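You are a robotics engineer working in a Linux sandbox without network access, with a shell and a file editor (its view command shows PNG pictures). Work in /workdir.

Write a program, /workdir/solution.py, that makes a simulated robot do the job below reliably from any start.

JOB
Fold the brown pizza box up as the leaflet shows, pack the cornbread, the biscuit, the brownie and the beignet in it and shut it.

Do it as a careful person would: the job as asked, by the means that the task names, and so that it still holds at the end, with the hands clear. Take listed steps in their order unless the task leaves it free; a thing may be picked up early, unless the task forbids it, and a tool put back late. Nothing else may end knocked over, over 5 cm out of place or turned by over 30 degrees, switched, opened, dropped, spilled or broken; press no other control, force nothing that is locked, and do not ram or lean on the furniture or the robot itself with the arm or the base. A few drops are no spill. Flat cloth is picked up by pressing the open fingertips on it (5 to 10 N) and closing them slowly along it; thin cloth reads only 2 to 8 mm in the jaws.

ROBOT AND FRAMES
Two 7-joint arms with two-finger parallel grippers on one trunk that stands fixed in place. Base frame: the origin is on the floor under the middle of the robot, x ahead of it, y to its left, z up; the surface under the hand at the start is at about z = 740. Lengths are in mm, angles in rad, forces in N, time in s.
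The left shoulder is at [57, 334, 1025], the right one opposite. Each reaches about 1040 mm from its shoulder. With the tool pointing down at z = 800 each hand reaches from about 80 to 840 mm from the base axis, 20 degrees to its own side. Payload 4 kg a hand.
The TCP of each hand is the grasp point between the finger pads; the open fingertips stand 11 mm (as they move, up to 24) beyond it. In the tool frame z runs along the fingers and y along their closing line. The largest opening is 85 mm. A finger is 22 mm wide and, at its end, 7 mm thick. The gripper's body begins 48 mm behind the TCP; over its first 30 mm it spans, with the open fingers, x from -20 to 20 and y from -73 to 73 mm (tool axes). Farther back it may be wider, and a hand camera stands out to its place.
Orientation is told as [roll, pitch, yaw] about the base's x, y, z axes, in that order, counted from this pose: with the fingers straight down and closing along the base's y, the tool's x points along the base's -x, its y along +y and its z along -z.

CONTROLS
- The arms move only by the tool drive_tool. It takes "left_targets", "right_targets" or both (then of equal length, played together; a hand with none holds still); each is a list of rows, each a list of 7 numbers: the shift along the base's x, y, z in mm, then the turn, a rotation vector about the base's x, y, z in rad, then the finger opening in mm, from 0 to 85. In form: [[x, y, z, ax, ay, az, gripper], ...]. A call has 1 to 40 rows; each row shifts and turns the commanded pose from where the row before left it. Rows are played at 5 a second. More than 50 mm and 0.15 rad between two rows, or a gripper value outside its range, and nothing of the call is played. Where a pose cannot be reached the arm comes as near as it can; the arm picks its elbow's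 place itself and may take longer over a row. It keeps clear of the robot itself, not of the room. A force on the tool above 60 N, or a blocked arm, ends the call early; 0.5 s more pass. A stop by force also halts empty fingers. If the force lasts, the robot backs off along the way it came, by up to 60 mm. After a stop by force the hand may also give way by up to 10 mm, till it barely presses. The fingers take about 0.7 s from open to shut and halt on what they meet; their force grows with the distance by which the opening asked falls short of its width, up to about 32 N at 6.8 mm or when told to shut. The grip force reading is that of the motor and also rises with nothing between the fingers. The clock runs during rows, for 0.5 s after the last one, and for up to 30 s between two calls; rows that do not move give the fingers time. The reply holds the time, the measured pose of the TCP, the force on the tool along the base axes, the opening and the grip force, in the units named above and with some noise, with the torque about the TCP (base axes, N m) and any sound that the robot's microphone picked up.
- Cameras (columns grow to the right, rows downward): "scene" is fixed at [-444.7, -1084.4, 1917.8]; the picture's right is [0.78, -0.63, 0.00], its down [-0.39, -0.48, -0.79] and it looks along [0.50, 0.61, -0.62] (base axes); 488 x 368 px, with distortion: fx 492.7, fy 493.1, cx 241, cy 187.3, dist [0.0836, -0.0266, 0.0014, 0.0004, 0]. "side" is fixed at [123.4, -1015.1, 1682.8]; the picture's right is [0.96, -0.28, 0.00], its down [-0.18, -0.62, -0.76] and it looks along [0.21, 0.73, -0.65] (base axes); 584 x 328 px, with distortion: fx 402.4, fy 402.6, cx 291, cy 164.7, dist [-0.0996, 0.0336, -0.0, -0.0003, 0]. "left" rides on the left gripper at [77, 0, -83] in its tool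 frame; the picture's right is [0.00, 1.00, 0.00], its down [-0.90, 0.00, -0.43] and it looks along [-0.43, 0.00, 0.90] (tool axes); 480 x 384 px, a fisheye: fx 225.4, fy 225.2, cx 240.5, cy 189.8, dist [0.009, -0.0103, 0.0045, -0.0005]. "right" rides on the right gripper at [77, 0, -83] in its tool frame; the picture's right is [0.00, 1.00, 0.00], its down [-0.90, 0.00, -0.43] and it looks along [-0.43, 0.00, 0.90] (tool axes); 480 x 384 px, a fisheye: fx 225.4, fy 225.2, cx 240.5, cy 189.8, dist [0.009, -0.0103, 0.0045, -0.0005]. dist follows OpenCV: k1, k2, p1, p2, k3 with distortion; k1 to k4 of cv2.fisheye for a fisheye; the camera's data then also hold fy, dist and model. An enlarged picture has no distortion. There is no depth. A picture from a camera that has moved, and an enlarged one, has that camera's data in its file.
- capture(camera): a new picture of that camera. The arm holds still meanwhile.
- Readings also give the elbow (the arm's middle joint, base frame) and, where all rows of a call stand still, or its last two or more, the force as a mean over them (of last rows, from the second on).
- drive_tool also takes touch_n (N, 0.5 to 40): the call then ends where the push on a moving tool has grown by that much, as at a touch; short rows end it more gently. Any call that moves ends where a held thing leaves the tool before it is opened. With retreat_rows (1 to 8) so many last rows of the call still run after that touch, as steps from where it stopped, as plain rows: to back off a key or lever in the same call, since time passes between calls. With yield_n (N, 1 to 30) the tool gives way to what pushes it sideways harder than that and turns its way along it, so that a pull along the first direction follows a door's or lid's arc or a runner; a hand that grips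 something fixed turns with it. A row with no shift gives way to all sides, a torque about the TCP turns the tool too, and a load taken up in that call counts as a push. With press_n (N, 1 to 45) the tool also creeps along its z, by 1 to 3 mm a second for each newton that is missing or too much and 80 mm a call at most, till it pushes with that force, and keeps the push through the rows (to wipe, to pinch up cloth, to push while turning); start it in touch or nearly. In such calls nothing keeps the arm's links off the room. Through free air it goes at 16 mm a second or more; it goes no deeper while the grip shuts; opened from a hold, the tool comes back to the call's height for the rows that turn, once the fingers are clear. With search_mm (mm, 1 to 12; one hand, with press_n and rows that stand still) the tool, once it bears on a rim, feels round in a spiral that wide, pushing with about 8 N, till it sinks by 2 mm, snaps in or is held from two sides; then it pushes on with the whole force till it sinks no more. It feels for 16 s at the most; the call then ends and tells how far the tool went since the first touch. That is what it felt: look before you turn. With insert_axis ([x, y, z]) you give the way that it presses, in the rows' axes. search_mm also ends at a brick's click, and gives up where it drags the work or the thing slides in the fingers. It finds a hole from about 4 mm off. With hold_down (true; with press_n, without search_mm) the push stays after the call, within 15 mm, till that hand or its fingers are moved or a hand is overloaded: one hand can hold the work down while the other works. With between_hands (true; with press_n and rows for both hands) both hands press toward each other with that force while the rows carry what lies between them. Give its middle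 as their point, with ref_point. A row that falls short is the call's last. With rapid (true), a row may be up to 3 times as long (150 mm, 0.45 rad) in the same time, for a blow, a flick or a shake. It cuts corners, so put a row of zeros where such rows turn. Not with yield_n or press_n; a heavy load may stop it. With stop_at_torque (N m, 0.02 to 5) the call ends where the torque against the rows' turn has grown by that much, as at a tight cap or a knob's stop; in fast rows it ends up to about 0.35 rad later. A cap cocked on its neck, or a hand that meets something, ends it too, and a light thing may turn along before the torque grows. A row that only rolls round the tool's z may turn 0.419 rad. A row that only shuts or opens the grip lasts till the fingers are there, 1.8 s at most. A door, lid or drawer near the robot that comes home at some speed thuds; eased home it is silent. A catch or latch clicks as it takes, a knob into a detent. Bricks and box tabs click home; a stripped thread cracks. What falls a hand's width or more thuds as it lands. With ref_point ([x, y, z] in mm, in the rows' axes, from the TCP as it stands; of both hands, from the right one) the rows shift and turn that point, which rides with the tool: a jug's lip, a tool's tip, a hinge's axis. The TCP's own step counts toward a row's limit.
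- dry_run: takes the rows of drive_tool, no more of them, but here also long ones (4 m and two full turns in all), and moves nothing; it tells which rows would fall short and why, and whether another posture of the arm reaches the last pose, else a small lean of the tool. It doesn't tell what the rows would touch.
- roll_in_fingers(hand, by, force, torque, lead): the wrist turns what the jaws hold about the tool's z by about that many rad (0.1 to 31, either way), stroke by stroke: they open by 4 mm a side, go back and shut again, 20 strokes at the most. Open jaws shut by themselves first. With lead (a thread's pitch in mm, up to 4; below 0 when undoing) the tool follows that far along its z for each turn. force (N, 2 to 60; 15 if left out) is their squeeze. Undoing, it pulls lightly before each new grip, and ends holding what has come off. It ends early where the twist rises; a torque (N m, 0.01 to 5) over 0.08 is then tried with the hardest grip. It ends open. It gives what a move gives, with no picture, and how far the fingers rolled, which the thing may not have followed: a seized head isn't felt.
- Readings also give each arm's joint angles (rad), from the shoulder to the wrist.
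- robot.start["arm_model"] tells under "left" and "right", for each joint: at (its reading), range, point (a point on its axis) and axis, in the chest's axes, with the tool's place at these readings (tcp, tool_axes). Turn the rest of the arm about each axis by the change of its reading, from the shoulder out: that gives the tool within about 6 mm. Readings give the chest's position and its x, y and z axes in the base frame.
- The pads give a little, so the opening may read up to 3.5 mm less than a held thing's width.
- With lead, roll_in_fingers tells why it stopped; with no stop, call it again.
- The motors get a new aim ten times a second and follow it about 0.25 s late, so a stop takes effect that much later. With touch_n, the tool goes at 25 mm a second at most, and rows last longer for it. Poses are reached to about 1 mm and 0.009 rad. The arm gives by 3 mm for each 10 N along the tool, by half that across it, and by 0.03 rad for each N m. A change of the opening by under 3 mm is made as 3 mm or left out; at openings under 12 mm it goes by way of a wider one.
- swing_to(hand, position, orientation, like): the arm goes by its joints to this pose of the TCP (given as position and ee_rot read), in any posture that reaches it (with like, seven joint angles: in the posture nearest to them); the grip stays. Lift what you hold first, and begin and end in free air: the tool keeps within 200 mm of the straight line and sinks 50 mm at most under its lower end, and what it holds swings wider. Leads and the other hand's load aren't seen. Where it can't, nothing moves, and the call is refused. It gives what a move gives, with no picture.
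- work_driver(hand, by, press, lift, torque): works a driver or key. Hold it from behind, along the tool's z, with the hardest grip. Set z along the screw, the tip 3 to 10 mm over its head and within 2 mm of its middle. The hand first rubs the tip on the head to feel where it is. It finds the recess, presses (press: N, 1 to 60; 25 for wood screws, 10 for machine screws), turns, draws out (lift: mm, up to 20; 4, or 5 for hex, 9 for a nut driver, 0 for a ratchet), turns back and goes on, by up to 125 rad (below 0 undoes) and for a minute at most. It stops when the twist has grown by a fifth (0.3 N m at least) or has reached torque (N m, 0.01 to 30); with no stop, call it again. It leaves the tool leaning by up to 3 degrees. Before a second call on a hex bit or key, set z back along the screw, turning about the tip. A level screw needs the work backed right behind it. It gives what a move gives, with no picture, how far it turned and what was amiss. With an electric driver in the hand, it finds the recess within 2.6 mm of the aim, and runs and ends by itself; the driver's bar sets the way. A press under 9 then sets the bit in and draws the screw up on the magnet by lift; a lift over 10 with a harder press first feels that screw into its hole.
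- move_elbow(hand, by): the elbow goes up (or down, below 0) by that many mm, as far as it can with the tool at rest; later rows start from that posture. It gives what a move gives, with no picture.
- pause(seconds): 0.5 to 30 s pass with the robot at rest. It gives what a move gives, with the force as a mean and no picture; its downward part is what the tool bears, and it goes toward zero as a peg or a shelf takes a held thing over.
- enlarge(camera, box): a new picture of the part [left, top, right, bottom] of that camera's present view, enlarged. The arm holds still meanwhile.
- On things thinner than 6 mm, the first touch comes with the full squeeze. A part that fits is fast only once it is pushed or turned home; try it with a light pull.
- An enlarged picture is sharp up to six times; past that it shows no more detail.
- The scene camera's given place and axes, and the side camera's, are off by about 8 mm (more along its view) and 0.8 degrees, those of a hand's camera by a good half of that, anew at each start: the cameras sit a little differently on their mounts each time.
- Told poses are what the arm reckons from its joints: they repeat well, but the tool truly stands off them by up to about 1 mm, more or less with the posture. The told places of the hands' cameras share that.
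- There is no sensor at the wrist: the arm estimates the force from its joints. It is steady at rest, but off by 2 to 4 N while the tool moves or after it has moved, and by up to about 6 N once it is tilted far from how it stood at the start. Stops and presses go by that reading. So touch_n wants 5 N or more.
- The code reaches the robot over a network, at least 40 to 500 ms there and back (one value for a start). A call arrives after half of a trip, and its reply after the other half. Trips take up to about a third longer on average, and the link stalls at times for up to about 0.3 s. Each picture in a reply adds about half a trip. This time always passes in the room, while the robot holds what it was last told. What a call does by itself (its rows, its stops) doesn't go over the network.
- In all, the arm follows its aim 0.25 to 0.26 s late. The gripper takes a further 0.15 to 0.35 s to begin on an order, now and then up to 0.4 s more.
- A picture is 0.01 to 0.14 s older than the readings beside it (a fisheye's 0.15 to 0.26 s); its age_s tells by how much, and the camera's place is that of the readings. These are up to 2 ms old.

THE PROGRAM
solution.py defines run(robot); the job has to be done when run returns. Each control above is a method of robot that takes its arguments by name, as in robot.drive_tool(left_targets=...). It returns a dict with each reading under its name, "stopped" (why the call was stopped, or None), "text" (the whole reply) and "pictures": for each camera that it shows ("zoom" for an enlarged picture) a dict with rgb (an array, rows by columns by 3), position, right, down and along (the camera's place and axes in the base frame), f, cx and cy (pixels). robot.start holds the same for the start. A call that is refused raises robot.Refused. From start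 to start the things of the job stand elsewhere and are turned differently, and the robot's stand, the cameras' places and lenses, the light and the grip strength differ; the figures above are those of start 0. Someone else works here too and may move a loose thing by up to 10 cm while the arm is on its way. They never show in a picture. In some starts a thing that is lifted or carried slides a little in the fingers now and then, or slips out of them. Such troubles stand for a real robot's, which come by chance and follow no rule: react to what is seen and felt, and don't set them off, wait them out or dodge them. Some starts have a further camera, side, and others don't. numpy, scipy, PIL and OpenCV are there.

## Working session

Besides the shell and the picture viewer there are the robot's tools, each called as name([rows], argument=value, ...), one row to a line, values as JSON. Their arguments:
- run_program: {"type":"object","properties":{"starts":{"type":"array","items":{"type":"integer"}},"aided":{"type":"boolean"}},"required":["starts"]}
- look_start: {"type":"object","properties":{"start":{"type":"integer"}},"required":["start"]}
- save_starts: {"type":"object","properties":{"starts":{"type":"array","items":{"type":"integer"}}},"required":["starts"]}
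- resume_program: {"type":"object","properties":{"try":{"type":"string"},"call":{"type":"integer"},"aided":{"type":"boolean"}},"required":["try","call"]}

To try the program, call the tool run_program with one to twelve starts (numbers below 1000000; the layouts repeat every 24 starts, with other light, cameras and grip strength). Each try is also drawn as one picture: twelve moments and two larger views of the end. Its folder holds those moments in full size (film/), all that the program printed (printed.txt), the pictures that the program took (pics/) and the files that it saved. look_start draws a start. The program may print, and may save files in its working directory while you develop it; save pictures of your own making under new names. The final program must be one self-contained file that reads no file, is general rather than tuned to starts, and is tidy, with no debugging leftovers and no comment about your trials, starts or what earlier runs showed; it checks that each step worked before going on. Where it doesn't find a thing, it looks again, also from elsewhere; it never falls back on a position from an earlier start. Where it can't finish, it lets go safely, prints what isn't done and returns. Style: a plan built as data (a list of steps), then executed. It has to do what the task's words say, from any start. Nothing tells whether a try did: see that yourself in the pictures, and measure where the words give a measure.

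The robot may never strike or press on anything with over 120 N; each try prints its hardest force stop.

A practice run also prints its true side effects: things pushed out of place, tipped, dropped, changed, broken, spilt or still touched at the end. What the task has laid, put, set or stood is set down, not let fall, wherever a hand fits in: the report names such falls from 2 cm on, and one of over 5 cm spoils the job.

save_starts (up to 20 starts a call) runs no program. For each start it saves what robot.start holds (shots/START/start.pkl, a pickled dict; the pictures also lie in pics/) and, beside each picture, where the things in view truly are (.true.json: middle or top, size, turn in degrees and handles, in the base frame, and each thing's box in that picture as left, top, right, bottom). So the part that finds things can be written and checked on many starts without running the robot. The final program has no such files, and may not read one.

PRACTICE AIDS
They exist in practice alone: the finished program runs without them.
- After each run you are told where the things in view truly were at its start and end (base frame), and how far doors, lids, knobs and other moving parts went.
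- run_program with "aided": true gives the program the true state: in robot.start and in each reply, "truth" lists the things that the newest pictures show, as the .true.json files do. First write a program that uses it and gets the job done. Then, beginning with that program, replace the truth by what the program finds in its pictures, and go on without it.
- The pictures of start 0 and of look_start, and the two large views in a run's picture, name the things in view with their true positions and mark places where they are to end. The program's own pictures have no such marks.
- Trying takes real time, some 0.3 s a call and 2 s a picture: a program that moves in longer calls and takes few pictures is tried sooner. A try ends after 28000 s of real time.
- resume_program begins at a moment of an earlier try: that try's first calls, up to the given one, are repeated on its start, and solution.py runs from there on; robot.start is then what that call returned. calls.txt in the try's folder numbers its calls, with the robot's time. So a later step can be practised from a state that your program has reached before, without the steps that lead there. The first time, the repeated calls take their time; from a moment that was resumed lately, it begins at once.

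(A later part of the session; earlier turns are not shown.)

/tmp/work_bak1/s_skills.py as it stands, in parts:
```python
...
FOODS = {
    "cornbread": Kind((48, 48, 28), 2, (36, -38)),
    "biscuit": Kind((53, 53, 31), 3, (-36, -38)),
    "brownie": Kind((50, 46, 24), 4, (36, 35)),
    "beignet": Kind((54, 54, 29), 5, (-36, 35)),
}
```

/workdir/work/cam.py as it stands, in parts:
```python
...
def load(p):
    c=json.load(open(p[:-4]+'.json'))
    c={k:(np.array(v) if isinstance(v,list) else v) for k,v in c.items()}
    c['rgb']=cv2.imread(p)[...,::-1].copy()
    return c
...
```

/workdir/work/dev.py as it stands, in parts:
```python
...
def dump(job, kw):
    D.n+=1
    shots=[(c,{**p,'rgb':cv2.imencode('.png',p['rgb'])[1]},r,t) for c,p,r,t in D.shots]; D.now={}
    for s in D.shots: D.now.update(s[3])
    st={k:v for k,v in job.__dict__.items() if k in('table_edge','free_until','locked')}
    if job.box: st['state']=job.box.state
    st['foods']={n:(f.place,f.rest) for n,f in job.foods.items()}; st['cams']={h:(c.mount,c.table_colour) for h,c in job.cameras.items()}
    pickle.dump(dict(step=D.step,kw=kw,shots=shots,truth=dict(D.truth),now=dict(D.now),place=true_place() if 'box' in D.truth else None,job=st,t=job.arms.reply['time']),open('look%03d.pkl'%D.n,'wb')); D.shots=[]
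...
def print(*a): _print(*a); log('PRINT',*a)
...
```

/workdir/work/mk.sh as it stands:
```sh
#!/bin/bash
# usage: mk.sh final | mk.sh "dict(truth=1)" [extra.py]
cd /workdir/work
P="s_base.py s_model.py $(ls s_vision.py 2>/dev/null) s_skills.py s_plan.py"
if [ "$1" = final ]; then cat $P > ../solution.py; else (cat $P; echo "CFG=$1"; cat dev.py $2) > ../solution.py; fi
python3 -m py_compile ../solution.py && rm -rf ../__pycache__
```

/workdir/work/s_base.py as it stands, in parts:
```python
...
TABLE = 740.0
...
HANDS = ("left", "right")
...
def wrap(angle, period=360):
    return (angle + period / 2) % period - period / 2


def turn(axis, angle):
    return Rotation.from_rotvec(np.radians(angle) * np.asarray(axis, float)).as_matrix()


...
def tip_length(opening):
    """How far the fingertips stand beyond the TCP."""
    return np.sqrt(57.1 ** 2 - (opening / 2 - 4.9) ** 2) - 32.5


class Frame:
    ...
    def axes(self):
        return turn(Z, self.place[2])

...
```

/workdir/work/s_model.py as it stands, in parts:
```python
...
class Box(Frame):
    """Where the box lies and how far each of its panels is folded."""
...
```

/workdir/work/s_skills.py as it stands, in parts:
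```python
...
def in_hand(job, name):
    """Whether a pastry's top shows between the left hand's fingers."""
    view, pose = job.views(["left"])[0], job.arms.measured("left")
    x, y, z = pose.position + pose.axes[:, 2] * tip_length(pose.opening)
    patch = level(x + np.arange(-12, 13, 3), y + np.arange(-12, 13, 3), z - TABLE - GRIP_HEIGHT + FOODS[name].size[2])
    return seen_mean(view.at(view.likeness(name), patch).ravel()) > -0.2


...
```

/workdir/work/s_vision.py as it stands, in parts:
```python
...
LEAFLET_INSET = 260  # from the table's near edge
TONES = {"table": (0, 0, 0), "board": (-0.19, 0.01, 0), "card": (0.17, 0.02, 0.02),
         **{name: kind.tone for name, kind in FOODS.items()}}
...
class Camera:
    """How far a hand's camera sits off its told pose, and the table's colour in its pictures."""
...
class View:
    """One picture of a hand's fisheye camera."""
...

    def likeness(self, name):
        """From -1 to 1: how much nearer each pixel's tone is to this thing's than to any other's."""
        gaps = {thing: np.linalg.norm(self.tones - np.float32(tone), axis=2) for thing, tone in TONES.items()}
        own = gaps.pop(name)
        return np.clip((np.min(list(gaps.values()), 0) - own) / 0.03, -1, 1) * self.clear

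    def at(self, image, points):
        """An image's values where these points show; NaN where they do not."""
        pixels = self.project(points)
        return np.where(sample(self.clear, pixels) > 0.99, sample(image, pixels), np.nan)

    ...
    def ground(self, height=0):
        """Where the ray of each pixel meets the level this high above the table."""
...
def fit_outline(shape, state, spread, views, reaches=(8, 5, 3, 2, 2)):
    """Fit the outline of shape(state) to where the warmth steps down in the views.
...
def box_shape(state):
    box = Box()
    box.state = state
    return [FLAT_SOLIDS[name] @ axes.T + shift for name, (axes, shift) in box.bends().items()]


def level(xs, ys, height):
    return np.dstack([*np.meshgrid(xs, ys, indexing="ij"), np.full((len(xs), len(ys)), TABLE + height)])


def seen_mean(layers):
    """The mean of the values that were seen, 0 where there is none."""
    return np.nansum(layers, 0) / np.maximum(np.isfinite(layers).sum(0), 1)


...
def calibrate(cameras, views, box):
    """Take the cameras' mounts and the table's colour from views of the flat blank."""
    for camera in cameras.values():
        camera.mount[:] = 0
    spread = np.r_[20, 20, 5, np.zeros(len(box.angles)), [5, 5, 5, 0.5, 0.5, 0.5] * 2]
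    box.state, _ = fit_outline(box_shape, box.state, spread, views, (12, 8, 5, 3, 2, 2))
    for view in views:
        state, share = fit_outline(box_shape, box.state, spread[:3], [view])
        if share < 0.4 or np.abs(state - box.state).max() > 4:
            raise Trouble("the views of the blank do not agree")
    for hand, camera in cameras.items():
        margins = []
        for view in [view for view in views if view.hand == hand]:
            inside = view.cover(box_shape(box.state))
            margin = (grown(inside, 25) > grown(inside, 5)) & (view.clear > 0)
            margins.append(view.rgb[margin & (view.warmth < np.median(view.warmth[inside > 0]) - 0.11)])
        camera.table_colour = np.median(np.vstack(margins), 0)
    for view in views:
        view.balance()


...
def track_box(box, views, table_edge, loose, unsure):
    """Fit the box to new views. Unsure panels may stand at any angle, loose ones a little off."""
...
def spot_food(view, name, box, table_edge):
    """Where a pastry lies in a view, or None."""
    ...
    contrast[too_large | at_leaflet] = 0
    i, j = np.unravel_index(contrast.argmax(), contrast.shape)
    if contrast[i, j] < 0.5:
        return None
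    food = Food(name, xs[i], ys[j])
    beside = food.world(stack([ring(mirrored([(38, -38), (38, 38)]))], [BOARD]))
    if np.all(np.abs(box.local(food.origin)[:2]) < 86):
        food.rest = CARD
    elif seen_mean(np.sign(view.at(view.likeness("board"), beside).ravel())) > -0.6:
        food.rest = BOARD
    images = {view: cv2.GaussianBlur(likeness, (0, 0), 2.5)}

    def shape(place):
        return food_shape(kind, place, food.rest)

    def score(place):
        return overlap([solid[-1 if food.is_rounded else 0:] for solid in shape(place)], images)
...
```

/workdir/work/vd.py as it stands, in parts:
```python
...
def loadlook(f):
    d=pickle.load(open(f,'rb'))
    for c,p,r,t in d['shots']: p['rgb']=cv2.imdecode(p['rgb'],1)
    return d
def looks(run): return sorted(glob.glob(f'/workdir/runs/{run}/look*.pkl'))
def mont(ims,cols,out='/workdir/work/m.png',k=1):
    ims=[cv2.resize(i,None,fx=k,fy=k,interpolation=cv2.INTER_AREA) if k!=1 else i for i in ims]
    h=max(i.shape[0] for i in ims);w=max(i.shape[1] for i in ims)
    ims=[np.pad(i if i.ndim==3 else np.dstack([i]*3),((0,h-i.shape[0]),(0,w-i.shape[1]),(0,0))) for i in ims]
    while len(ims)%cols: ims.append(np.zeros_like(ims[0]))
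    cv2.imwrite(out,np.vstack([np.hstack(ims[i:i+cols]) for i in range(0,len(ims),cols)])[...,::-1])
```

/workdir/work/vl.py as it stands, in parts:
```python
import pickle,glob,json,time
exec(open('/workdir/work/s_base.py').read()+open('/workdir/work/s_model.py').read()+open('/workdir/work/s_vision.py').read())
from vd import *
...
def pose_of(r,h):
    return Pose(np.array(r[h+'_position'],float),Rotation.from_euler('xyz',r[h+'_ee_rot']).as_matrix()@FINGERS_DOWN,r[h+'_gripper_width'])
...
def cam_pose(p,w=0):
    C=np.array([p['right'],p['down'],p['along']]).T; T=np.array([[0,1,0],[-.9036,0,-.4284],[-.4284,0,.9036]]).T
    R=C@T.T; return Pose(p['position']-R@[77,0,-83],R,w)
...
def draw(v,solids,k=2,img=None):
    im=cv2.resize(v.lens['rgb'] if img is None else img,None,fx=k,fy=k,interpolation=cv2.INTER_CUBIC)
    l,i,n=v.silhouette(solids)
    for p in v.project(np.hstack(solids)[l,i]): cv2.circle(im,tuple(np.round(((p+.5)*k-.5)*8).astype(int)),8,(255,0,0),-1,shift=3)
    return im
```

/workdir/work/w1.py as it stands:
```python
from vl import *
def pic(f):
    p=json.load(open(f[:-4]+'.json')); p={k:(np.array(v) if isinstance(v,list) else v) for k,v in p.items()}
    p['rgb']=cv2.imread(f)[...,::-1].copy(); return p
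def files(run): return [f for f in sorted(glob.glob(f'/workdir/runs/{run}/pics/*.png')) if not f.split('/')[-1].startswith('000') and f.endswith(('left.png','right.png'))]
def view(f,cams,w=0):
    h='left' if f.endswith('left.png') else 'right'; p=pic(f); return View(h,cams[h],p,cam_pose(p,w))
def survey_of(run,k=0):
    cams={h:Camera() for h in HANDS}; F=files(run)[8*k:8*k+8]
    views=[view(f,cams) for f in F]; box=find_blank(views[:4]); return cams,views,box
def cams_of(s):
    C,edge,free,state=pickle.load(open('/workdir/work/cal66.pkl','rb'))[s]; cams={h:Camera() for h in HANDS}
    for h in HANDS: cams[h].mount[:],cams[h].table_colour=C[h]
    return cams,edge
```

View /workdir/work/m.png

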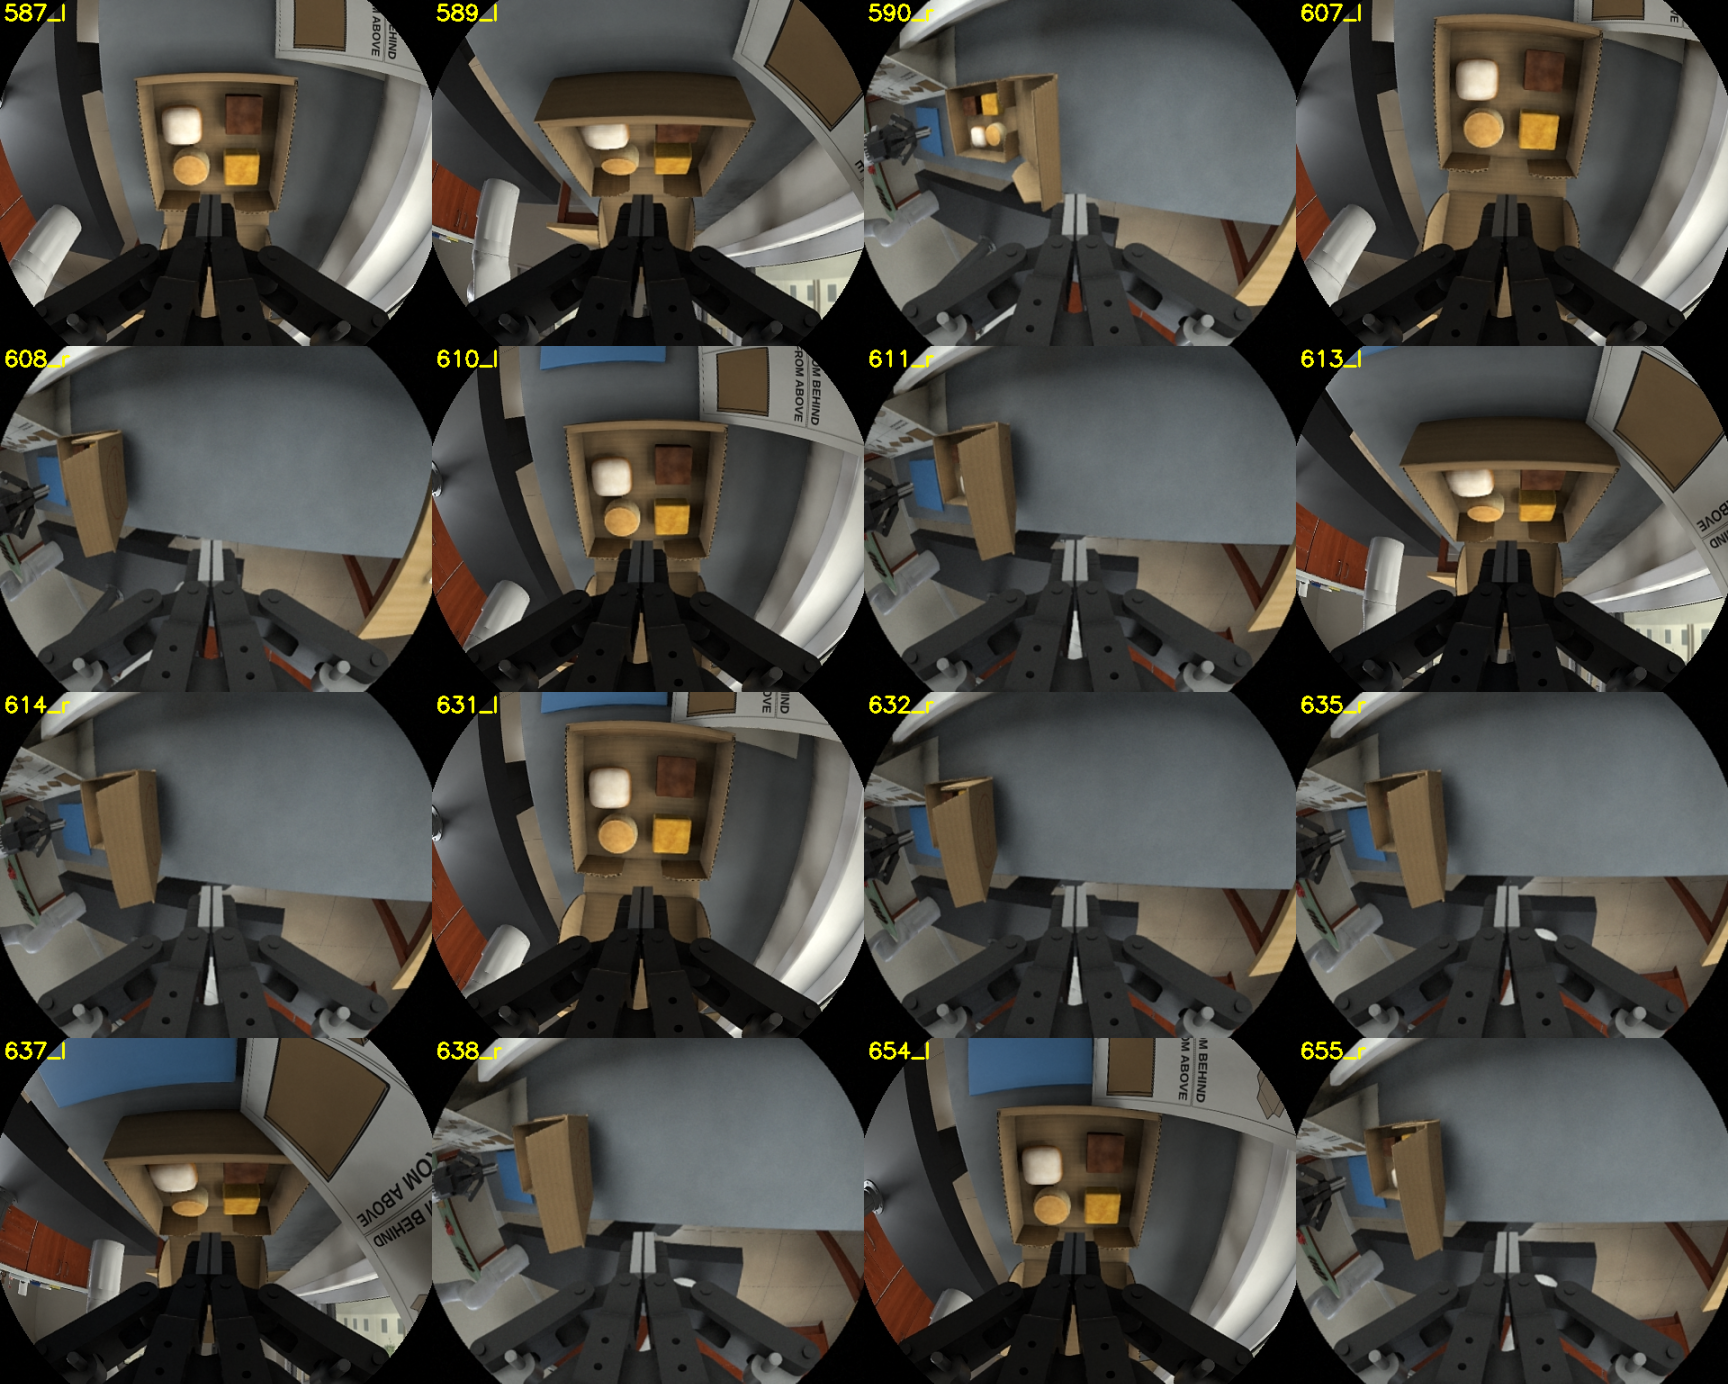

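```bash
cd /workdir/work; cat > w5.py <<'E'
from w1 import *
from multiprocessing import Pool
AB = {'near wall':'NW','far wall':'FW','near front ear':'nfe','far front ear':'ffe','near back ear':'nbe','far back ear':'fbe','near wing':'nwg','far wing':'fwg','flap':'flap','front wall':'FR','wall top':'WT','inner wall':'IW','back wall':'BW','lid':'lid'}
def go(s):
    cams,edge=cams_of(s); F=files(f'066_start{s}')
    # hover pictures of the shut: left camera leaning 38
    I=[i for i,f in enumerate(F) if f.endswith('left.png') and abs(np.degrees(np.arccos(-cam_pose(pic(f)).axes[2,2]))-38)<1.5]
    if not I: return s,None,None
    i=I[0]; V=[view(f,cams) for f in (F[i-3],F[i-2],F[i],F[i+1])]
    p=cam_pose(V[2].lens); tip=p.position+p.axes[:,2]*tip_length(0); yaw=np.degrees(np.arctan2(-p.axes[1,1]*-1,p.axes[0,1]))
    y=p.axes[:,1]; yaw=wrap(np.degrees(np.arctan2(y[1],y[0])),180)
    b=Box(*(tip-turn(Z,yaw)@(0,81,0))[:2],yaw); b.angles.update(LOCKED); b.angles.update({'near back ear':83,'far back ear':83,'near wing':88,'far wing':88,'flap':56,'back wall':36})
    p0=b.place.copy()
    sp=[10,10,3]+[0 if n in LOCKED else 8 for n in b.angles]
    b.state,sh=fit_outline(box_shape,b.state,sp,V); b.state,sh=fit_outline(box_shape,b.state,sp,V)
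    return s,f"{s} edge{edge:.0f} {b.place} d{b.place-p0} {sh:.2f} "+' '.join(f'{AB[n]}{a:.0f}' for n,a in b.angles.items() if n not in LOCKED),[draw(v,box_shape(b.state),2) for v in V]
LOCKED = dict.fromkeys(["front wall", "wall top", "inner wall", "near wall", "far wall", "near front ear", "far front ear"], 90)
if __name__=='__main__':
    for s,t,ims in Pool(2).map(go,range(122,134)):
        print(t)
        if s==126: mont(ims,2)
E
python3 w5.py
```

```text
122 edge207 [380.34 -93.    -1.15] d[-1.7  -0.86 -0.13] 0.80 BW38 lid5 flap55 nwg91 nbe84 fwg90 fbe82
123 edge248 [418.25 -55.95  -0.65] d[-0.37  1.35 -0.12] 0.75 BW38 lid3 flap56 nwg92 nbe83 fwg88 fbe83
124 edge198 [ 372.22 -140.74   -1.13] d[-0.79  0.25  0.14] 0.76 BW37 lid5 flap55 nwg90 nbe83 fwg89 fbe83
125 edge202 [374.99 -96.05  -1.13] d[-1.25 -0.38 -0.23] 0.82 BW38 lid5 flap55 nwg90 nbe83 fwg87 fbe83
126 edge249 [ 417.9  -139.09    0.21] d[ 0.54  0.67 -0.21] 0.78 BW44 lid-4 flap55 nwg83 nbe83 fwg91 fbe83
127 edge201 [372.85 -59.13  -1.09] d[-0.3   1.26 -0.31] 0.70 BW47 lid-7 flap55 nwg90 nbe83 fwg88 fbe83
128 edge249 [417.94 -54.4   -1.35] d[-1.08 -0.08 -0.69] 0.70 BW39 lid2 flap56 nwg95 nbe83 fwg85 fbe83
129 edge298 [467.17 -66.07  -1.32] d[ 0.66 -0.62  0.2 ] 0.66 BW40 lid2 flap54 nwg94 nbe83 fwg85 fbe83
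130 edge301 [ 470.59 -137.04   -0.46] d[-0.26  0.85 -0.01] 0.72 BW39 lid2 flap56 nwg91 nbe83 fwg88 fbe82
None
132 edge301 [473.4  -97.86  -1.37] d[ 0.28 -1.28  0.03] 0.75 BW37 lid6 flap53 nwg89 nbe83 fwg88 fbe83
133 edge251 [421.73 -88.05  -0.79] d[-0.52  1.07  0.26] 0.73 BW37 lid6 flap56 nwg93 nbe83 fwg85 fbe83/workdir/work/w5.py:7: RuntimeWarning: invalid value encountered in arccos
  I=[i for i,f in enumerate(F) if f.endswith('left.png') and abs(np.degrees(np.arccos(-cam_pose(pic(f)).axes[2,2]))-38)<1.5]
/workdir/work/w5.py:7: RuntimeWarning: invalid value encountered in arccos
  I=[i for i,f in enumerate(F) if f.endswith('left.png') and abs(np.degrees(np.arccos(-cam_pose(pic(f)).axes[2,2]))-38)<1.5]
```

View /workdir/work/m.png

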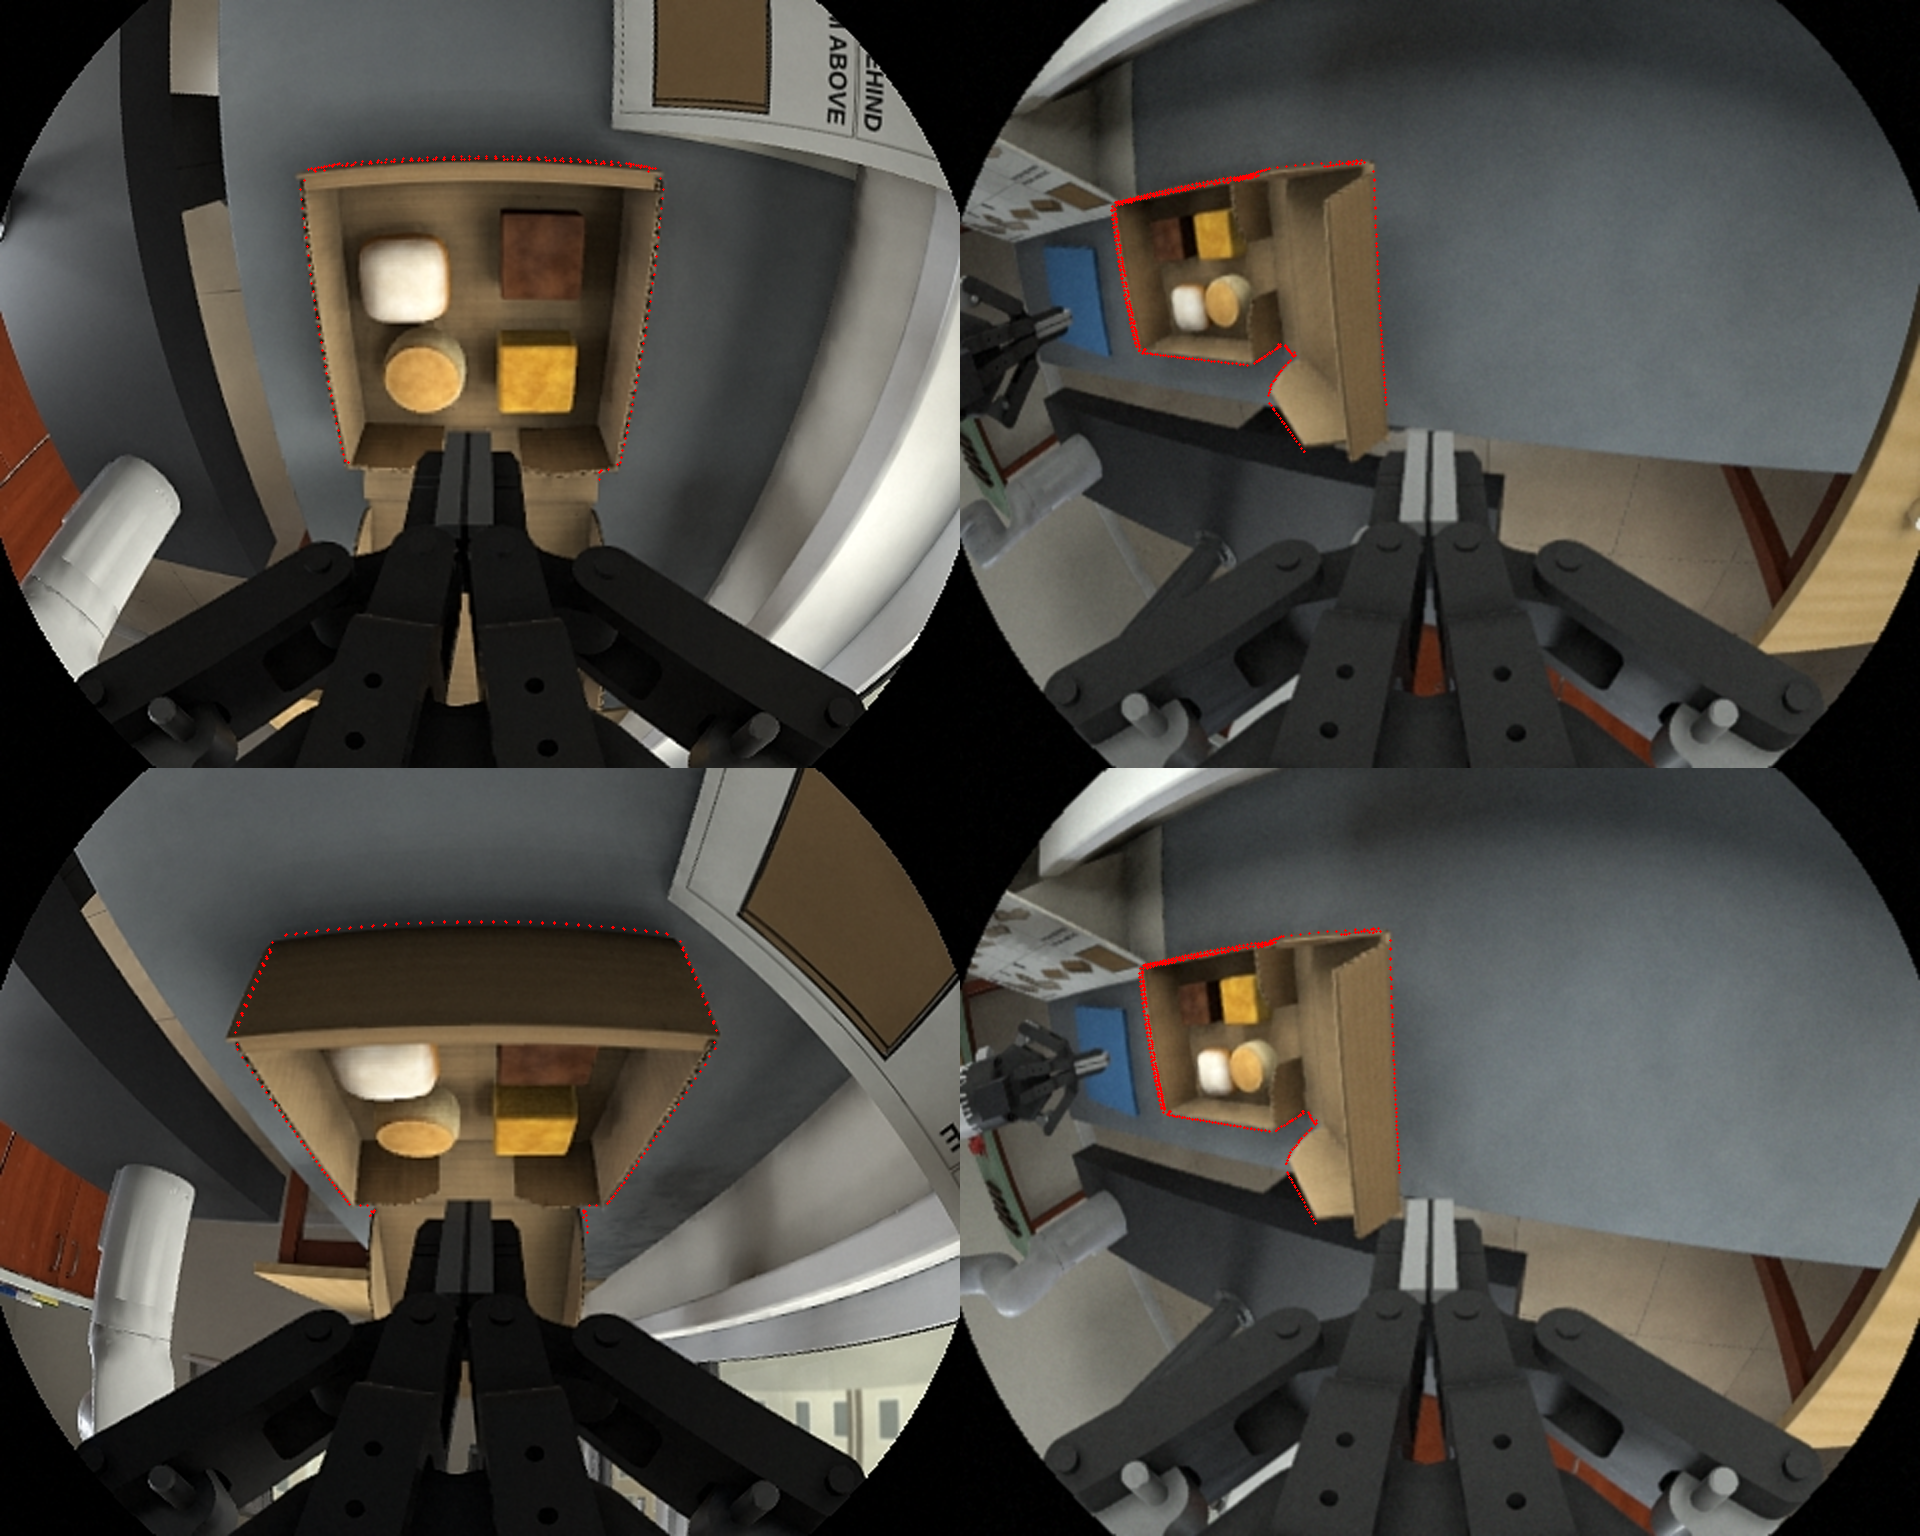

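```bash
cd /workdir; for r in runs/062_start*; do echo -n "$r: "; grep -E "^LOOK.*(nwg=|fwg=)" $r/log.txt | head -2 | grep -oE "(nwg=|fwg=)[0-9]+" | tr '\n' ' '; awk '/===== 17/{exit} {print}' $r/log.txt | grep -oE " nwg[0-9]+" | tail -1 | tr '\n' ' '; awk '/===== 17/{exit} {print}' $r/log.txt | grep -oE " fwg[0-9]+" | tail -1 | tr '\n' ' '; awk '/===== 8/{f=1} /===== 9/{exit} f' $r/log.txt | grep -oE " nwg[0-9]+" | tr '\n' ' '; grep -E "^LOOK.*(nwg=)" $r/log.txt | head -1 | cut -c1-40; done; for r in runs/057_start* runs/051_start*; do echo -n "$r: "; awk '/===== .* shut the lid/{exit} {print}' $r/log.txt | grep -oE " nwg[0-9]+" | tail -1 | tr '\n' ' '; awk '/===== .* shut the lid/{exit} {print}' $r/log.txt | grep -oE " fwg[0-9]+" | tail -1 | tr '\n' ' '; echo; done | cut -c6- | paste - - - -
```

```text
runs/062_start110: nwg=91 fwg=91  nwg90  fwg89  nwg48  nwg20  nwg84  nwg150  nwg152  nwg90 LOOK 32 [427.7 -64.2  -0.6] err [-0.1 -0
runs/062_start111: nwg=90 fwg=89  nwg89  fwg88  nwg50  nwg21  nwg84  nwg148  nwg150  nwg89 LOOK 34 [ 421.5 -206.     0.2] err [ 0.2
runs/062_start112: nwg=91 fwg=90  nwg89  fwg89  nwg47  nwg20  nwg84  nwg149  nwg151  nwg90 LOOK 31 [424.1 -98.9   0.3] err [ 0.7  1
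runs/062_start113: nwg=91 fwg=89  nwg90  fwg88  nwg48  nwg20  nwg84  nwg150  nwg152  nwg90 LOOK 32 [468.7 -63.3  -0.6] err [ 1.4  0
runs/062_start114: nwg=91 fwg=89  nwg90  fwg89  nwg47  nwg19  nwg83  nwg149  nwg152  nwg90 LOOK 35 [429.5 -65.5  -0.8] err [-0.7  1
runs/062_start115: nwg=92 fwg=90  nwg90  fwg89  nwg48  nwg20  nwg84  nwg151  nwg152  nwg90 LOOK 30 [425.3 -98.9  -0.5] err [-0.3  0
runs/062_start116: nwg=89 fwg=90  nwg88  fwg89  nwg46  nwg19  nwg82  nwg148  nwg149  nwg88 LOOK 29 [426.3 -63.   -0.5] err [-1.4  0
runs/062_start117: nwg=91 fwg=88  nwg91  fwg88  nwg44  nwg18  nwg82  nwg151  nwg153  nwg91 LOOK 31 [429.7 -63.1  -1.1] err [ 1.   0
runs/062_start118: nwg=91 fwg=90  nwg90  fwg88  nwg48  nwg20  nwg85  nwg150  nwg152  nwg90 LOOK 32 [ 429.5 -106.4   -0.9] err [ 1.8
runs/062_start119: nwg=90 fwg=91  nwg88  fwg90  nwg45  nwg18  nwg83  nwg148  nwg149  nwg88 LOOK 33 [424.9 -65.6  -0.2] err [-1.9  0
runs/062_start120: nwg=92 fwg=89  nwg91  fwg88  nwg46  nwg19  nwg83  nwg151  nwg153  nwg91 LOOK 31 [471.1 -66.9  -0.7] err [-0.5  0
runs/062_start121: nwg=90 fwg=88  nwg89  fwg88  nwg45  nwg19  nwg83  nwg148  nwg150  nwg89 LOOK 34 [ 425.7 -186.3   -0.5] err [ 1.1
057_start86:  nwg90  fwg88 	057_start87:  nwg89  fwg88 	057_start88:  nwg90  fwg89 	057_start89:  nwg88  fwg88 
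057_start90:  nwg90  fwg88 	057_start91:  nwg90  fwg87 	057_start92:  nwg90  fwg89 	057_start93:  nwg90  fwg87 
057_start94:  nwg89  fwg89 	057_start95:  nwg91  fwg88 	057_start96:  nwg88  fwg88 	057_start97:  nwg88  fwg88 
051_start74:  nwg89  fwg89 	051_start75: 	051_start76:  nwg90  fwg88 	051_start77:  nwg89  fwg88 
051_start78:  nwg90  fwg87 	051_start79:  nwg90  fwg88 	051_start80:  nwg89  fwg89 	051_start81:  nwg90  fwg89 
051_start82:  nwg89  fwg88 	051_start83:  nwg87  fwg86 	051_start84:  nwg91  fwg88 	051_start85:  nwg88  fwg87 
```

```bash
cd /workdir; awk '/===== 8/{f=1} /===== 9/{exit} f' runs/062_start112/log.txt | cut -c1-230; awk '/===== 17/{f=1} f' runs/062_start112/log.txt | cut -c1-230
```

```text
===== 8 fold the near wing t452.1 real 1123
 t455 tra hover:705 l[-143,-222,101] F[0,1,-0] w0/20 r[20,-246,99] F[-0,1,0] w0/20 | 
LOOK 30 [ 423.9 -100.1    0.4] err [ 1.3  0.5 -0.5] lE[134,-4,1271] j1 1.4 j7 -2.6 rE[251,-431,1386] j1 -0.5 j7 -0.9 
 t458 tra hold_down:765 l[-142,-222,13] F[1,-1,0] w0/19 r[19,-244,18] F[0,1,2] w0/20 | 
 t459 pre hold_down:766 r[20,-245,6] F[-3,1,16] w0/15 e[0,-0,6] | box(423,-101,742,1,0)
 t461 pre hold_down:766 r[20,-244,6] F[-6,1,35] w0/15 e[1,-0,14] | 
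 t462 lif lift_edge:774 r[20,-244,6] F[-1,3,34] w0/15 e[4,-0,14] | 
 t463 lif lift_edge:776 l[-143,-222,1] F[-0,2,6] w0/20 e[-1,-0,5] | 
 t465 lif lift_edge:778 l[-134,-224,2] F[-11,2,8] w0/19 e[-12,-2,5] | 
 t468 lif lift_edge:779 l[-117,-224,35] F[-10,2,4] w0/20 e[-10,-2,2] | box(424,-101,742,1,0) nwg47
 t470 lif lift_edge:782 l[-147,-222,11] F[0,-1,1] w0/19 | nwg20
 t474  crease:825 l[-101,-223,34] F[-3,-2,-2] w0/19 e[-4,-1,-2] | nwg84
 t476  crease:829 l[-62,-223,19] F[-2,1,5] w0/19 e[-4,-1,3] | nwg149
 t485  crease:831 l[-62,-223,19] F[-1,1,5] w0/19 r[20,-245,6] F[0,2,33] w0/15 | nwg151
 t489  crease:832 l[-124,-223,102] F[1,-1,-1] w0/19 | nwg90
 t490 tra crease:834 r[15,-244,100] F[-1,0,1] w0/21 | box(423,-101,741,0,0)
 t491 tra watch:693 l[-123,-223,130] F[0,0,-1] w0/20 r[16,-245,130] F[-1,1,1] w0/20 | 
 t494 tra watch:696 l[-1,20,175] F[1,-1,1] w0/20 r[0,-200,175] F[-1,-0,1] w0/20 | 
LOOK 31 [424.1 -98.9   0.3] err [ 0.7  1.7 -0. ] nwg=91 lE[193,123,1366] j1 1.0 j7 -2.2 rE[171,-339,1431] j1 -0.0 j7 -1.5 
  -> True {'FR': 90, 'WT': 90, 'IW': 90, 'flap': 33, 'NW': 90, 'nwg': 91, 'nbe': 83, 'nfe': 90, 'FW': 90, 'fbe': 83, 'ffe': 90}
===== 17 shut the lid t844.6 real 2043
 t848 tra hover:705 l[-0,80,120] F[2,-2,0] w0/19 r[0,-330,260] F[-0,-1,2] w0/20 | 
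LOOK 84 [374.4 -92.2  -0.8] err [0.7 1.6 0.5] lE[204,159,1381] j1 0.9 j7 -0.7 rE[83,-457,1425] j1 -1.3 j7 0.4 
 t851 tra shut_lid:1037 l[-1,80,78] F[1,-2,1] w0/19 r[-1,-300,110] F[-0,-1,1] w0/20 | 
 t855 pre shut_lid:1038 l[-0,80,64] F[0,1,10] w0/15 e[1,0,3] r[0,-237,125] F[1,-0,1] w0/20 | 
 t856 pre shut_lid:1038 l[-0,80,64] F[-0,1,19] w0/15 e[1,-1,9] | 
 t857 pre shut_lid:1038 l[-0,79,64] F[-1,1,28] w0/15 e[1,-2,12] | ffe91
 t860  shut_lid:1039 r[-0,-110,142] F[1,-2,2] w30/0 | BW85 brow(413,-58,755,0) flap49 lid9
 t862  shut_lid:1040 r[0,-73,86] F[1,-2,4] w85/0 | BW90 corn(413,-132,757,0) fbe90 lid50 nbe90
 t866 tra shut_lid:1041 l[1,141,78] F[0,-0,0] w0/20 | ffe90
 t867  shut_lid:1042 r[0,-58,63] F[1,-2,3] w85/0 | beig(342,-56,757,0) bisc(340,-130,758,0) box(374,-92,741,-1,0) brow(413,-56,755,0) corn(412,-130,757,0) lid69
 t870  shut_lid:1043 l[-0,88,60] F[1,2,0] w0/15 | BW89 corn(413,-131,757,0) flap97
 t872  shut_lid:1044 r[1,-56,47] F[-1,-4,9] w85/2 e[1,-1,3] | BW90 bisc(341,-130,758,0) flap104 lid82
 t874 tra shut_lid:1045 l[-1,140,98] F[-0,-1,-0] w0/19 | BW89 beig(342,-55,757,0) bisc(340,-128,758,0) box(374,-90,741,-1,0) brow(412,-55,755,0) corn(412,-129,757,0) flap94 lid84
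 t876  shut_lid:1046 r[0,-54,34] F[1,-1,5] w85/1 | brow(412,-54,755,0) lid92
 t885  shut_lid:1047 l[-1,140,97] F[-0,-1,-0] w0/19 r[0,-54,34] F[1,-0,3] w85/1 | FW90 NW90 lid93
 t888 tra shut_lid:1048 r[1,-74,124] F[-1,0,2] w85/0 | flap87
 t889 tra watch:693 l[-1,140,130] F[1,-2,-0] w0/20 r[0,-74,130] F[0,1,1] w85/0 | 
 t892 tra watch:696 l[0,20,174] F[-1,0,0] w0/19 r[-0,-330,270] F[-1,-1,1] w0/20 | 
LOOK 85 [374.3 -88.1  -1.5] err [ 0.5  2.3 -0.3] lid=86 flap=88 nwg=90 fwg=84 lE[79,28,1318] j1 1.5 j7 -1.8 rE[89,-411,1437] j1 -1.1 j7 0.4 
  -> True {'FR': 90, 'WT': 90, 'IW': 90, 'BW': 89, 'lid': 86, 'flap': 88, 'NW': 90, 'nwg': 90, 'nbe': 83, 'nfe': 90, 'FW': 90, 'fwg': 84, 'fbe': 83, 'ffe': 90}
PRINT The box is folded, packed and shut.
```

```bash
cd /workdir/work; cat > w6.py <<'E'
from w5 import *
def go2(s):
    cams,edge=cams_of(s); F=files(f'066_start{s}'); out=[]
    P=[cam_pose(pic(f)) for f in F]; tips=[p.position+p.axes[:,2]*tip_length(0) for p in P]
    for i in range(len(F)-3):
        if F[i].endswith('left.png') and F[i+1].endswith('right.png') and abs(tips[i+1][0]-tips[i][0]-163)<8 and abs(tips[i][1]-tips[i+1][1]-23)<12 and abs(tips[i][2]-840)<6:
            for j,far in ((i+2,0),):
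                V=[view(f,cams) for f in F[j:j+2]]; a,c=tips[j],tips[j+1]; yaw=np.degrees(np.arctan2(-(a-c)[0],(a-c)[1]))
                b=Box(*(a-turn(Z,yaw)@(0,20,0))[:2],yaw); b.angles.update(LOCKED); b.angles.update({'near back ear':83,'far back ear':83,'near wing':89,'flap':33,'back wall':3})
                try: track_box(b,V,edge,['flap','far wing','near wing'],['near wing'])
                except Trouble as t: out.append(str(t))
                out.append(f"{F[j][-12:]} {b.place} nwg {b.angles['near wing']:.1f} lean {np.degrees(np.arccos(-P[i].axes[2,2])):.0f}")
    return s,out
if __name__=='__main__':
    for s,t in Pool(2).map(go2,range(122,134)): print(s,t)
E
python3 w6.py
```

```text
122 ['325_left.png [ 423.88 -100.77   -0.42] nwg 96.3 lean 10', '370_left.png [379.35 -95.36  -0.13] nwg 91.5 lean 24']
123 ['322_left.png [424.98 -62.88  -0.84] nwg 96.8 lean 10', '357_left.png [416.77 -57.4   -0.43] nwg 95.6 lean 24']
124 ['436_left.png [ 423.07 -149.58   -0.21] nwg 95.1 lean 10', '481_left.png [ 371.99 -143.11   -0.64] nwg 91.2 lean 24']
125 ['332_left.png [ 423.94 -105.77   -0.33] nwg 94.7 lean 10', '377_left.png [375.4  -95.8   -0.62] nwg 90.3 lean 24']
126 ['311_left.png [ 426.57 -149.64   -1.18] nwg 94.1 lean 10', '345_left.png [ 420.1  -141.12   -0.16] nwg 89.2 lean 24']
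127 ['331_left.png [425.34 -63.61  -1.07] nwg 95.0 lean 10', '377_left.png [373.21 -58.85  -0.74] nwg 91.3 lean 24']
128 ['309_left.png [425.74 -63.01  -1.04] nwg 94.1 lean 10', '343_left.png [418.61 -56.89  -0.66] nwg 92.4 lean 24']
129 ['309_left.png [469.49 -68.99  -1.46] nwg 93.7 lean 10', '331_left.png [468.   -67.34  -0.59] nwg 90.5 lean 24']
130 ['300_left.png [ 469.91 -141.84   -1.1 ] nwg 96.7 lean 10', '322_left.png [ 469.62 -139.09    0.02] nwg 92.3 lean 24']
131 ['297_left.png [ 515.81 -170.68   -0.26] nwg 91.4 lean 18', '320_left.png [ 516.07 -168.29   -0.56] nwg 91.7 lean 32']
132 ['313_left.png [ 472.79 -101.29   -1.15] nwg 92.8 lean 10', '335_left.png [ 473.14 -100.85   -0.8 ] nwg 90.6 lean 24']
133 ['293_left.png [ 428.52 -100.68   -0.97] nwg 93.4 lean 10', '327_left.png [421.07 -90.87  -0.61] nwg 93.1 lean 24']
```

```bash
cd /workdir/work; python3 - <<'E'
import re
s=open('s_vision.py').read()
s=s.replace('''    def likeness(self, name):
        """From -1 to 1: how much nearer each pixel's tone is to this thing's than to any other's."""
        gaps = {thing: np.linalg.norm(self.tones - np.float32(tone), axis=2) for thing, tone in TONES.items()}
''','''    def likeness(self, name, table_edge):
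        """From -1 to 1: how much nearer each pixel's tone is to this thing's than to any other's.

        The light differs along the table, so tones count from the bare table in this very picture."""
        inset = self.ground()[..., 0] - table_edge
        bare = (inset > 10) & (inset < LEAFLET_INSET - 30) & (np.abs(self.warmth) < 0.045) & (self.clear > 0)
        tones = self.tones - (np.median(self.tones[bare], 0) if bare.sum() > 3000 else 0)
        gaps = {thing: np.linalg.norm(tones - np.float32(tone), axis=2) for thing, tone in TONES.items()}
''')
s=s.replace('view.likeness(name)','view.likeness(name, table_edge)').replace('view.likeness("board")','view.likeness("board", table_edge)')
s=s.replace('np.abs(state - box.state).max() > 4','np.abs(state - box.state).max() > 7')
open('s_vision.py','w').write(s)
s=open('s_skills.py').read()
s=s.replace('view.likeness(name), patch','view.likeness(name, job.table_edge), patch')
open('s_skills.py','w').write(s)
E
cat > w7.py <<'E'
# old vs new food spotting on the aided logs
from vl import *
import sys
new=View.likeness
def old(self,name,table_edge):
    gaps = {thing: np.linalg.norm(self.tones - np.float32(tone), axis=2) for thing, tone in TONES.items()}
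    own = gaps.pop(name); return np.clip((np.min(list(gaps.values()), 0) - own) / 0.03, -1, 1) * self.clear
out=[]
for run in sys.argv[2:]:
  for f in looks(run):
    d=pickle.load(open(f,'rb')); kw=d['kw']
    if not any(k in kw for k in('food','still','hand')) or 'state' not in d['job']: continue
    d=loadlook(f); J=d['job']; cams={h:Camera() for h in HANDS}
    for h in HANDS: cams[h].mount[:],cams[h].table_colour=J['cams'][h]
    if not d['shots'] or len(d['shots'])>2: continue
    c,p,r,t=d['shots'][-1]
    if c!='left': continue
    pose=pose_of(r,'left'); v=View(c,cams[c],p,pose); b=Box(); b.state=J['state']; edge=J['table_edge']
    if 'hand' in kw:
        n=kw['hand']; x,y,z=pose.position+pose.axes[:,2]*tip_length(pose.opening)
        patch=level(x+np.arange(-12,13,3),y+np.arange(-12,13,3),z-TABLE-7+FOODS[n].size[2])
        out.append(('hand',f,n,[float(seen_mean(v.at(L(v,n,edge),patch).ravel())) for L in(old,new)],t.get(n,{}).get('centre'),r['left_grasp_force']))
        continue
    names=[kw['still']] if 'still' in kw else [d['step'].split()[-1]] if d['step'].startswith('pack') else list(FOODS)
    for n in names:
        R=[]
        for L in(old,new):
            View.likeness=L; s=spot_food(v,n,b,edge); R.append(s and (s.place,s.rest))
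        out.append(('still' if 'still' in kw else 'food',f,n,R,t.get(n),None))
  pickle.dump(out,open(sys.argv[1],'wb'))
E
(OMP_NUM_THREADS=1 nice python3 w7.py w7a.pkl $(cd ../runs; ls -d 062_start*) > w7a.txt 2>&1; OMP_NUM_THREADS=1 nice python3 w7.py w7b.pkl $(cd ../runs; ls -d 057_start* 051_start*) > w7b.txt 2>&1) &
cat > w8.py <<'E'
from w1 import *
import subprocess
C,edge,free,state=pickle.load(open('cal66.pkl','rb'))[126]
b=Box(417.4,-139.7,0.4); b.angles.update(dict.fromkeys(["front wall", "wall top", "inner wall", "near wall", "far wall", "near front ear", "far front ear"], 90)); b.angles.update({'near back ear':83,'far back ear':83,'near wing':89,'far wing':89,'flap':56,'back wall':38})
r=lambda a:[round(float(x),2) for x in a]
job=dict(table_edge=float(edge),free_until=float(free),locked=True,state=r(b.state),foods={},cams={h:[r(C[h][0]),r(C[h][1])] for h in HANDS})
import sys
subprocess.run(['./mk.sh',f"dict(first=17,last=99,job={job},{sys.argv[1]})",*sys.argv[2:]])
E
python3 w8.py "tries=1"; cat smoke.py | head -30; python3 smoke.py; sleep 5; cat w7a.txt
```

```text
# runs solution.py against a kinematic mock with stubbed vision: catches python errors only
import pickle,os,sys,numpy as np
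from scipy.spatial.transform import Rotation as R
os.makedirs('/tmp/smoke',exist_ok=True); os.chdir('/tmp/smoke')
G={'__name__':'sol'}; exec(compile(open('/workdir/solution.py').read(),'solution.py','exec'),G)
class Robot:
    class Refused(Exception): pass
    def __init__(s):
        s.start=pickle.load(open('/workdir/shots/9/start.pkl','rb')); s.r={k:v for k,v in s.start.items() if k!='pictures'}; s.n=0
    def drive_tool(s,**kw):
        s.n+=1
        for h in('left','right'):
            rows=kw.get(h+'_targets',[]); assert len(rows)<=40
            for row in rows:
                assert np.linalg.norm(row[:3])<=50 and np.linalg.norm(row[3:6])<=.15 and 0<=row[6]<=85,row
                s.r[h+'_position']=np.add(s.r[h+'_position'],row[:3]); s.r[h+'_ee_rot']=(R.from_rotvec(row[3:6])*R.from_euler('xyz',s.r[h+'_ee_rot'])).as_euler('xyz'); s.r[h+'_gripper_width']=row[6]; s.r[h+'_grasp_force']=3
            s.r[h+'_ft_force']=[0,0,(max(0,770-s.r[h+'_position'][2])*2+26*(abs(R.from_euler('xyz',s.r[h+'_ee_rot']).as_matrix()[2,2]-.788)<.002 and s.r[h+'_position'][2]<824))+20*(s.r[h+'_gripper_width']==36)]
        s.r['time']+=1; return dict(s.r,stopped=None,text='heard: click, click')
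    def pause(s,seconds): return dict(s.r,stopped=None,text='')
    def capture(s,camera): return dict(pictures=s.start['pictures'],text='')
def spot(view,name,box,edge):
    k=G['FOODS'][name]; i=list(G['FOODS']).index(name); inbox=view.hand=='left' and G['_last'][0]
    f=G['Food'](name,*(box.world((*k.spot,0))[:2] if inbox else (400+85*(i//2),180-85*(i%2)))); f.rest=3.0 if inbox else 10.0; return f
G["View"].at=lambda s,i,p:np.ones(1); G['_last']=[False]; _w=G['watch']; _s=G['seek']
def w(job,*a,**k): G['_last'][0]=True; return _w(job,*a,**k)
def sk(job,*a,**k): G['_last'][0]=False; return _s(job,*a,**k)
G.update(find_blank=lambda v:G['Box'](463,-234,-25),calibrate=lambda *a:None,map_table=lambda *a:(300,59),track_box=lambda *a,**k:None,spot_food=spot,watch=w,seek=sk)
r=Robot(); G['run'](r); print(r.n,'calls')
The box is folded, packed and shut.
14 calls
Traceback (most recent call last):
  File "/workdir/work/w7.py", line 18, in <module>
    pose=pose_of(r,'left'); v=View(c,cams[c],p,pose); b=Box(); b.state=J['state']; edge=J['table_edge']
  File "/workdir/work/vl.py", line 6, in pose_of
    return Pose(np.array(r[h+'_position'],float),Rotation.from_euler('xyz',r[h+'_ee_rot']).as_matrix()@FINGERS_DOWN,r[h+'_gripper_width'])
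                         ~^^^^^^^^^^^^^^^
KeyError: 'left_position'
```

```bash
cd /workdir/work; sed -i "s/pose=pose_of(r,'left');/pose=cam_pose(p,FOODS[kw['hand']].size[0]-2 if 'hand' in kw else FOODS[kw['still']].size[0]+12 if 'still' in kw else 0);/; s/,r\['left_grasp_force'\]))/,0))/" w7.py; (OMP_NUM_THREADS=1 nice python3 w7.py w7a.pkl $(cd ../runs; ls -d 062_start*) > w7a.txt 2>&1; OMP_NUM_THREADS=1 nice python3 w7.py w7b.pkl $(cd ../runs; ls -d 057_start* 051_start*) > w7b.txt 2>&1) > /dev/null 2>&1 &
sleep 12; cat /workdir/work/w7a.txt; ls -la /workdir/work/w7*
```

```text
-rw-r--r-- 1 agent agent 1702 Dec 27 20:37 /workdir/work/w7.py
-rw-r--r-- 1 agent agent    0 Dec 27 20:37 /workdir/work/w7a.txt
-rw-r--r-- 1 agent agent  446 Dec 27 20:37 /workdir/work/w7b.txt
```

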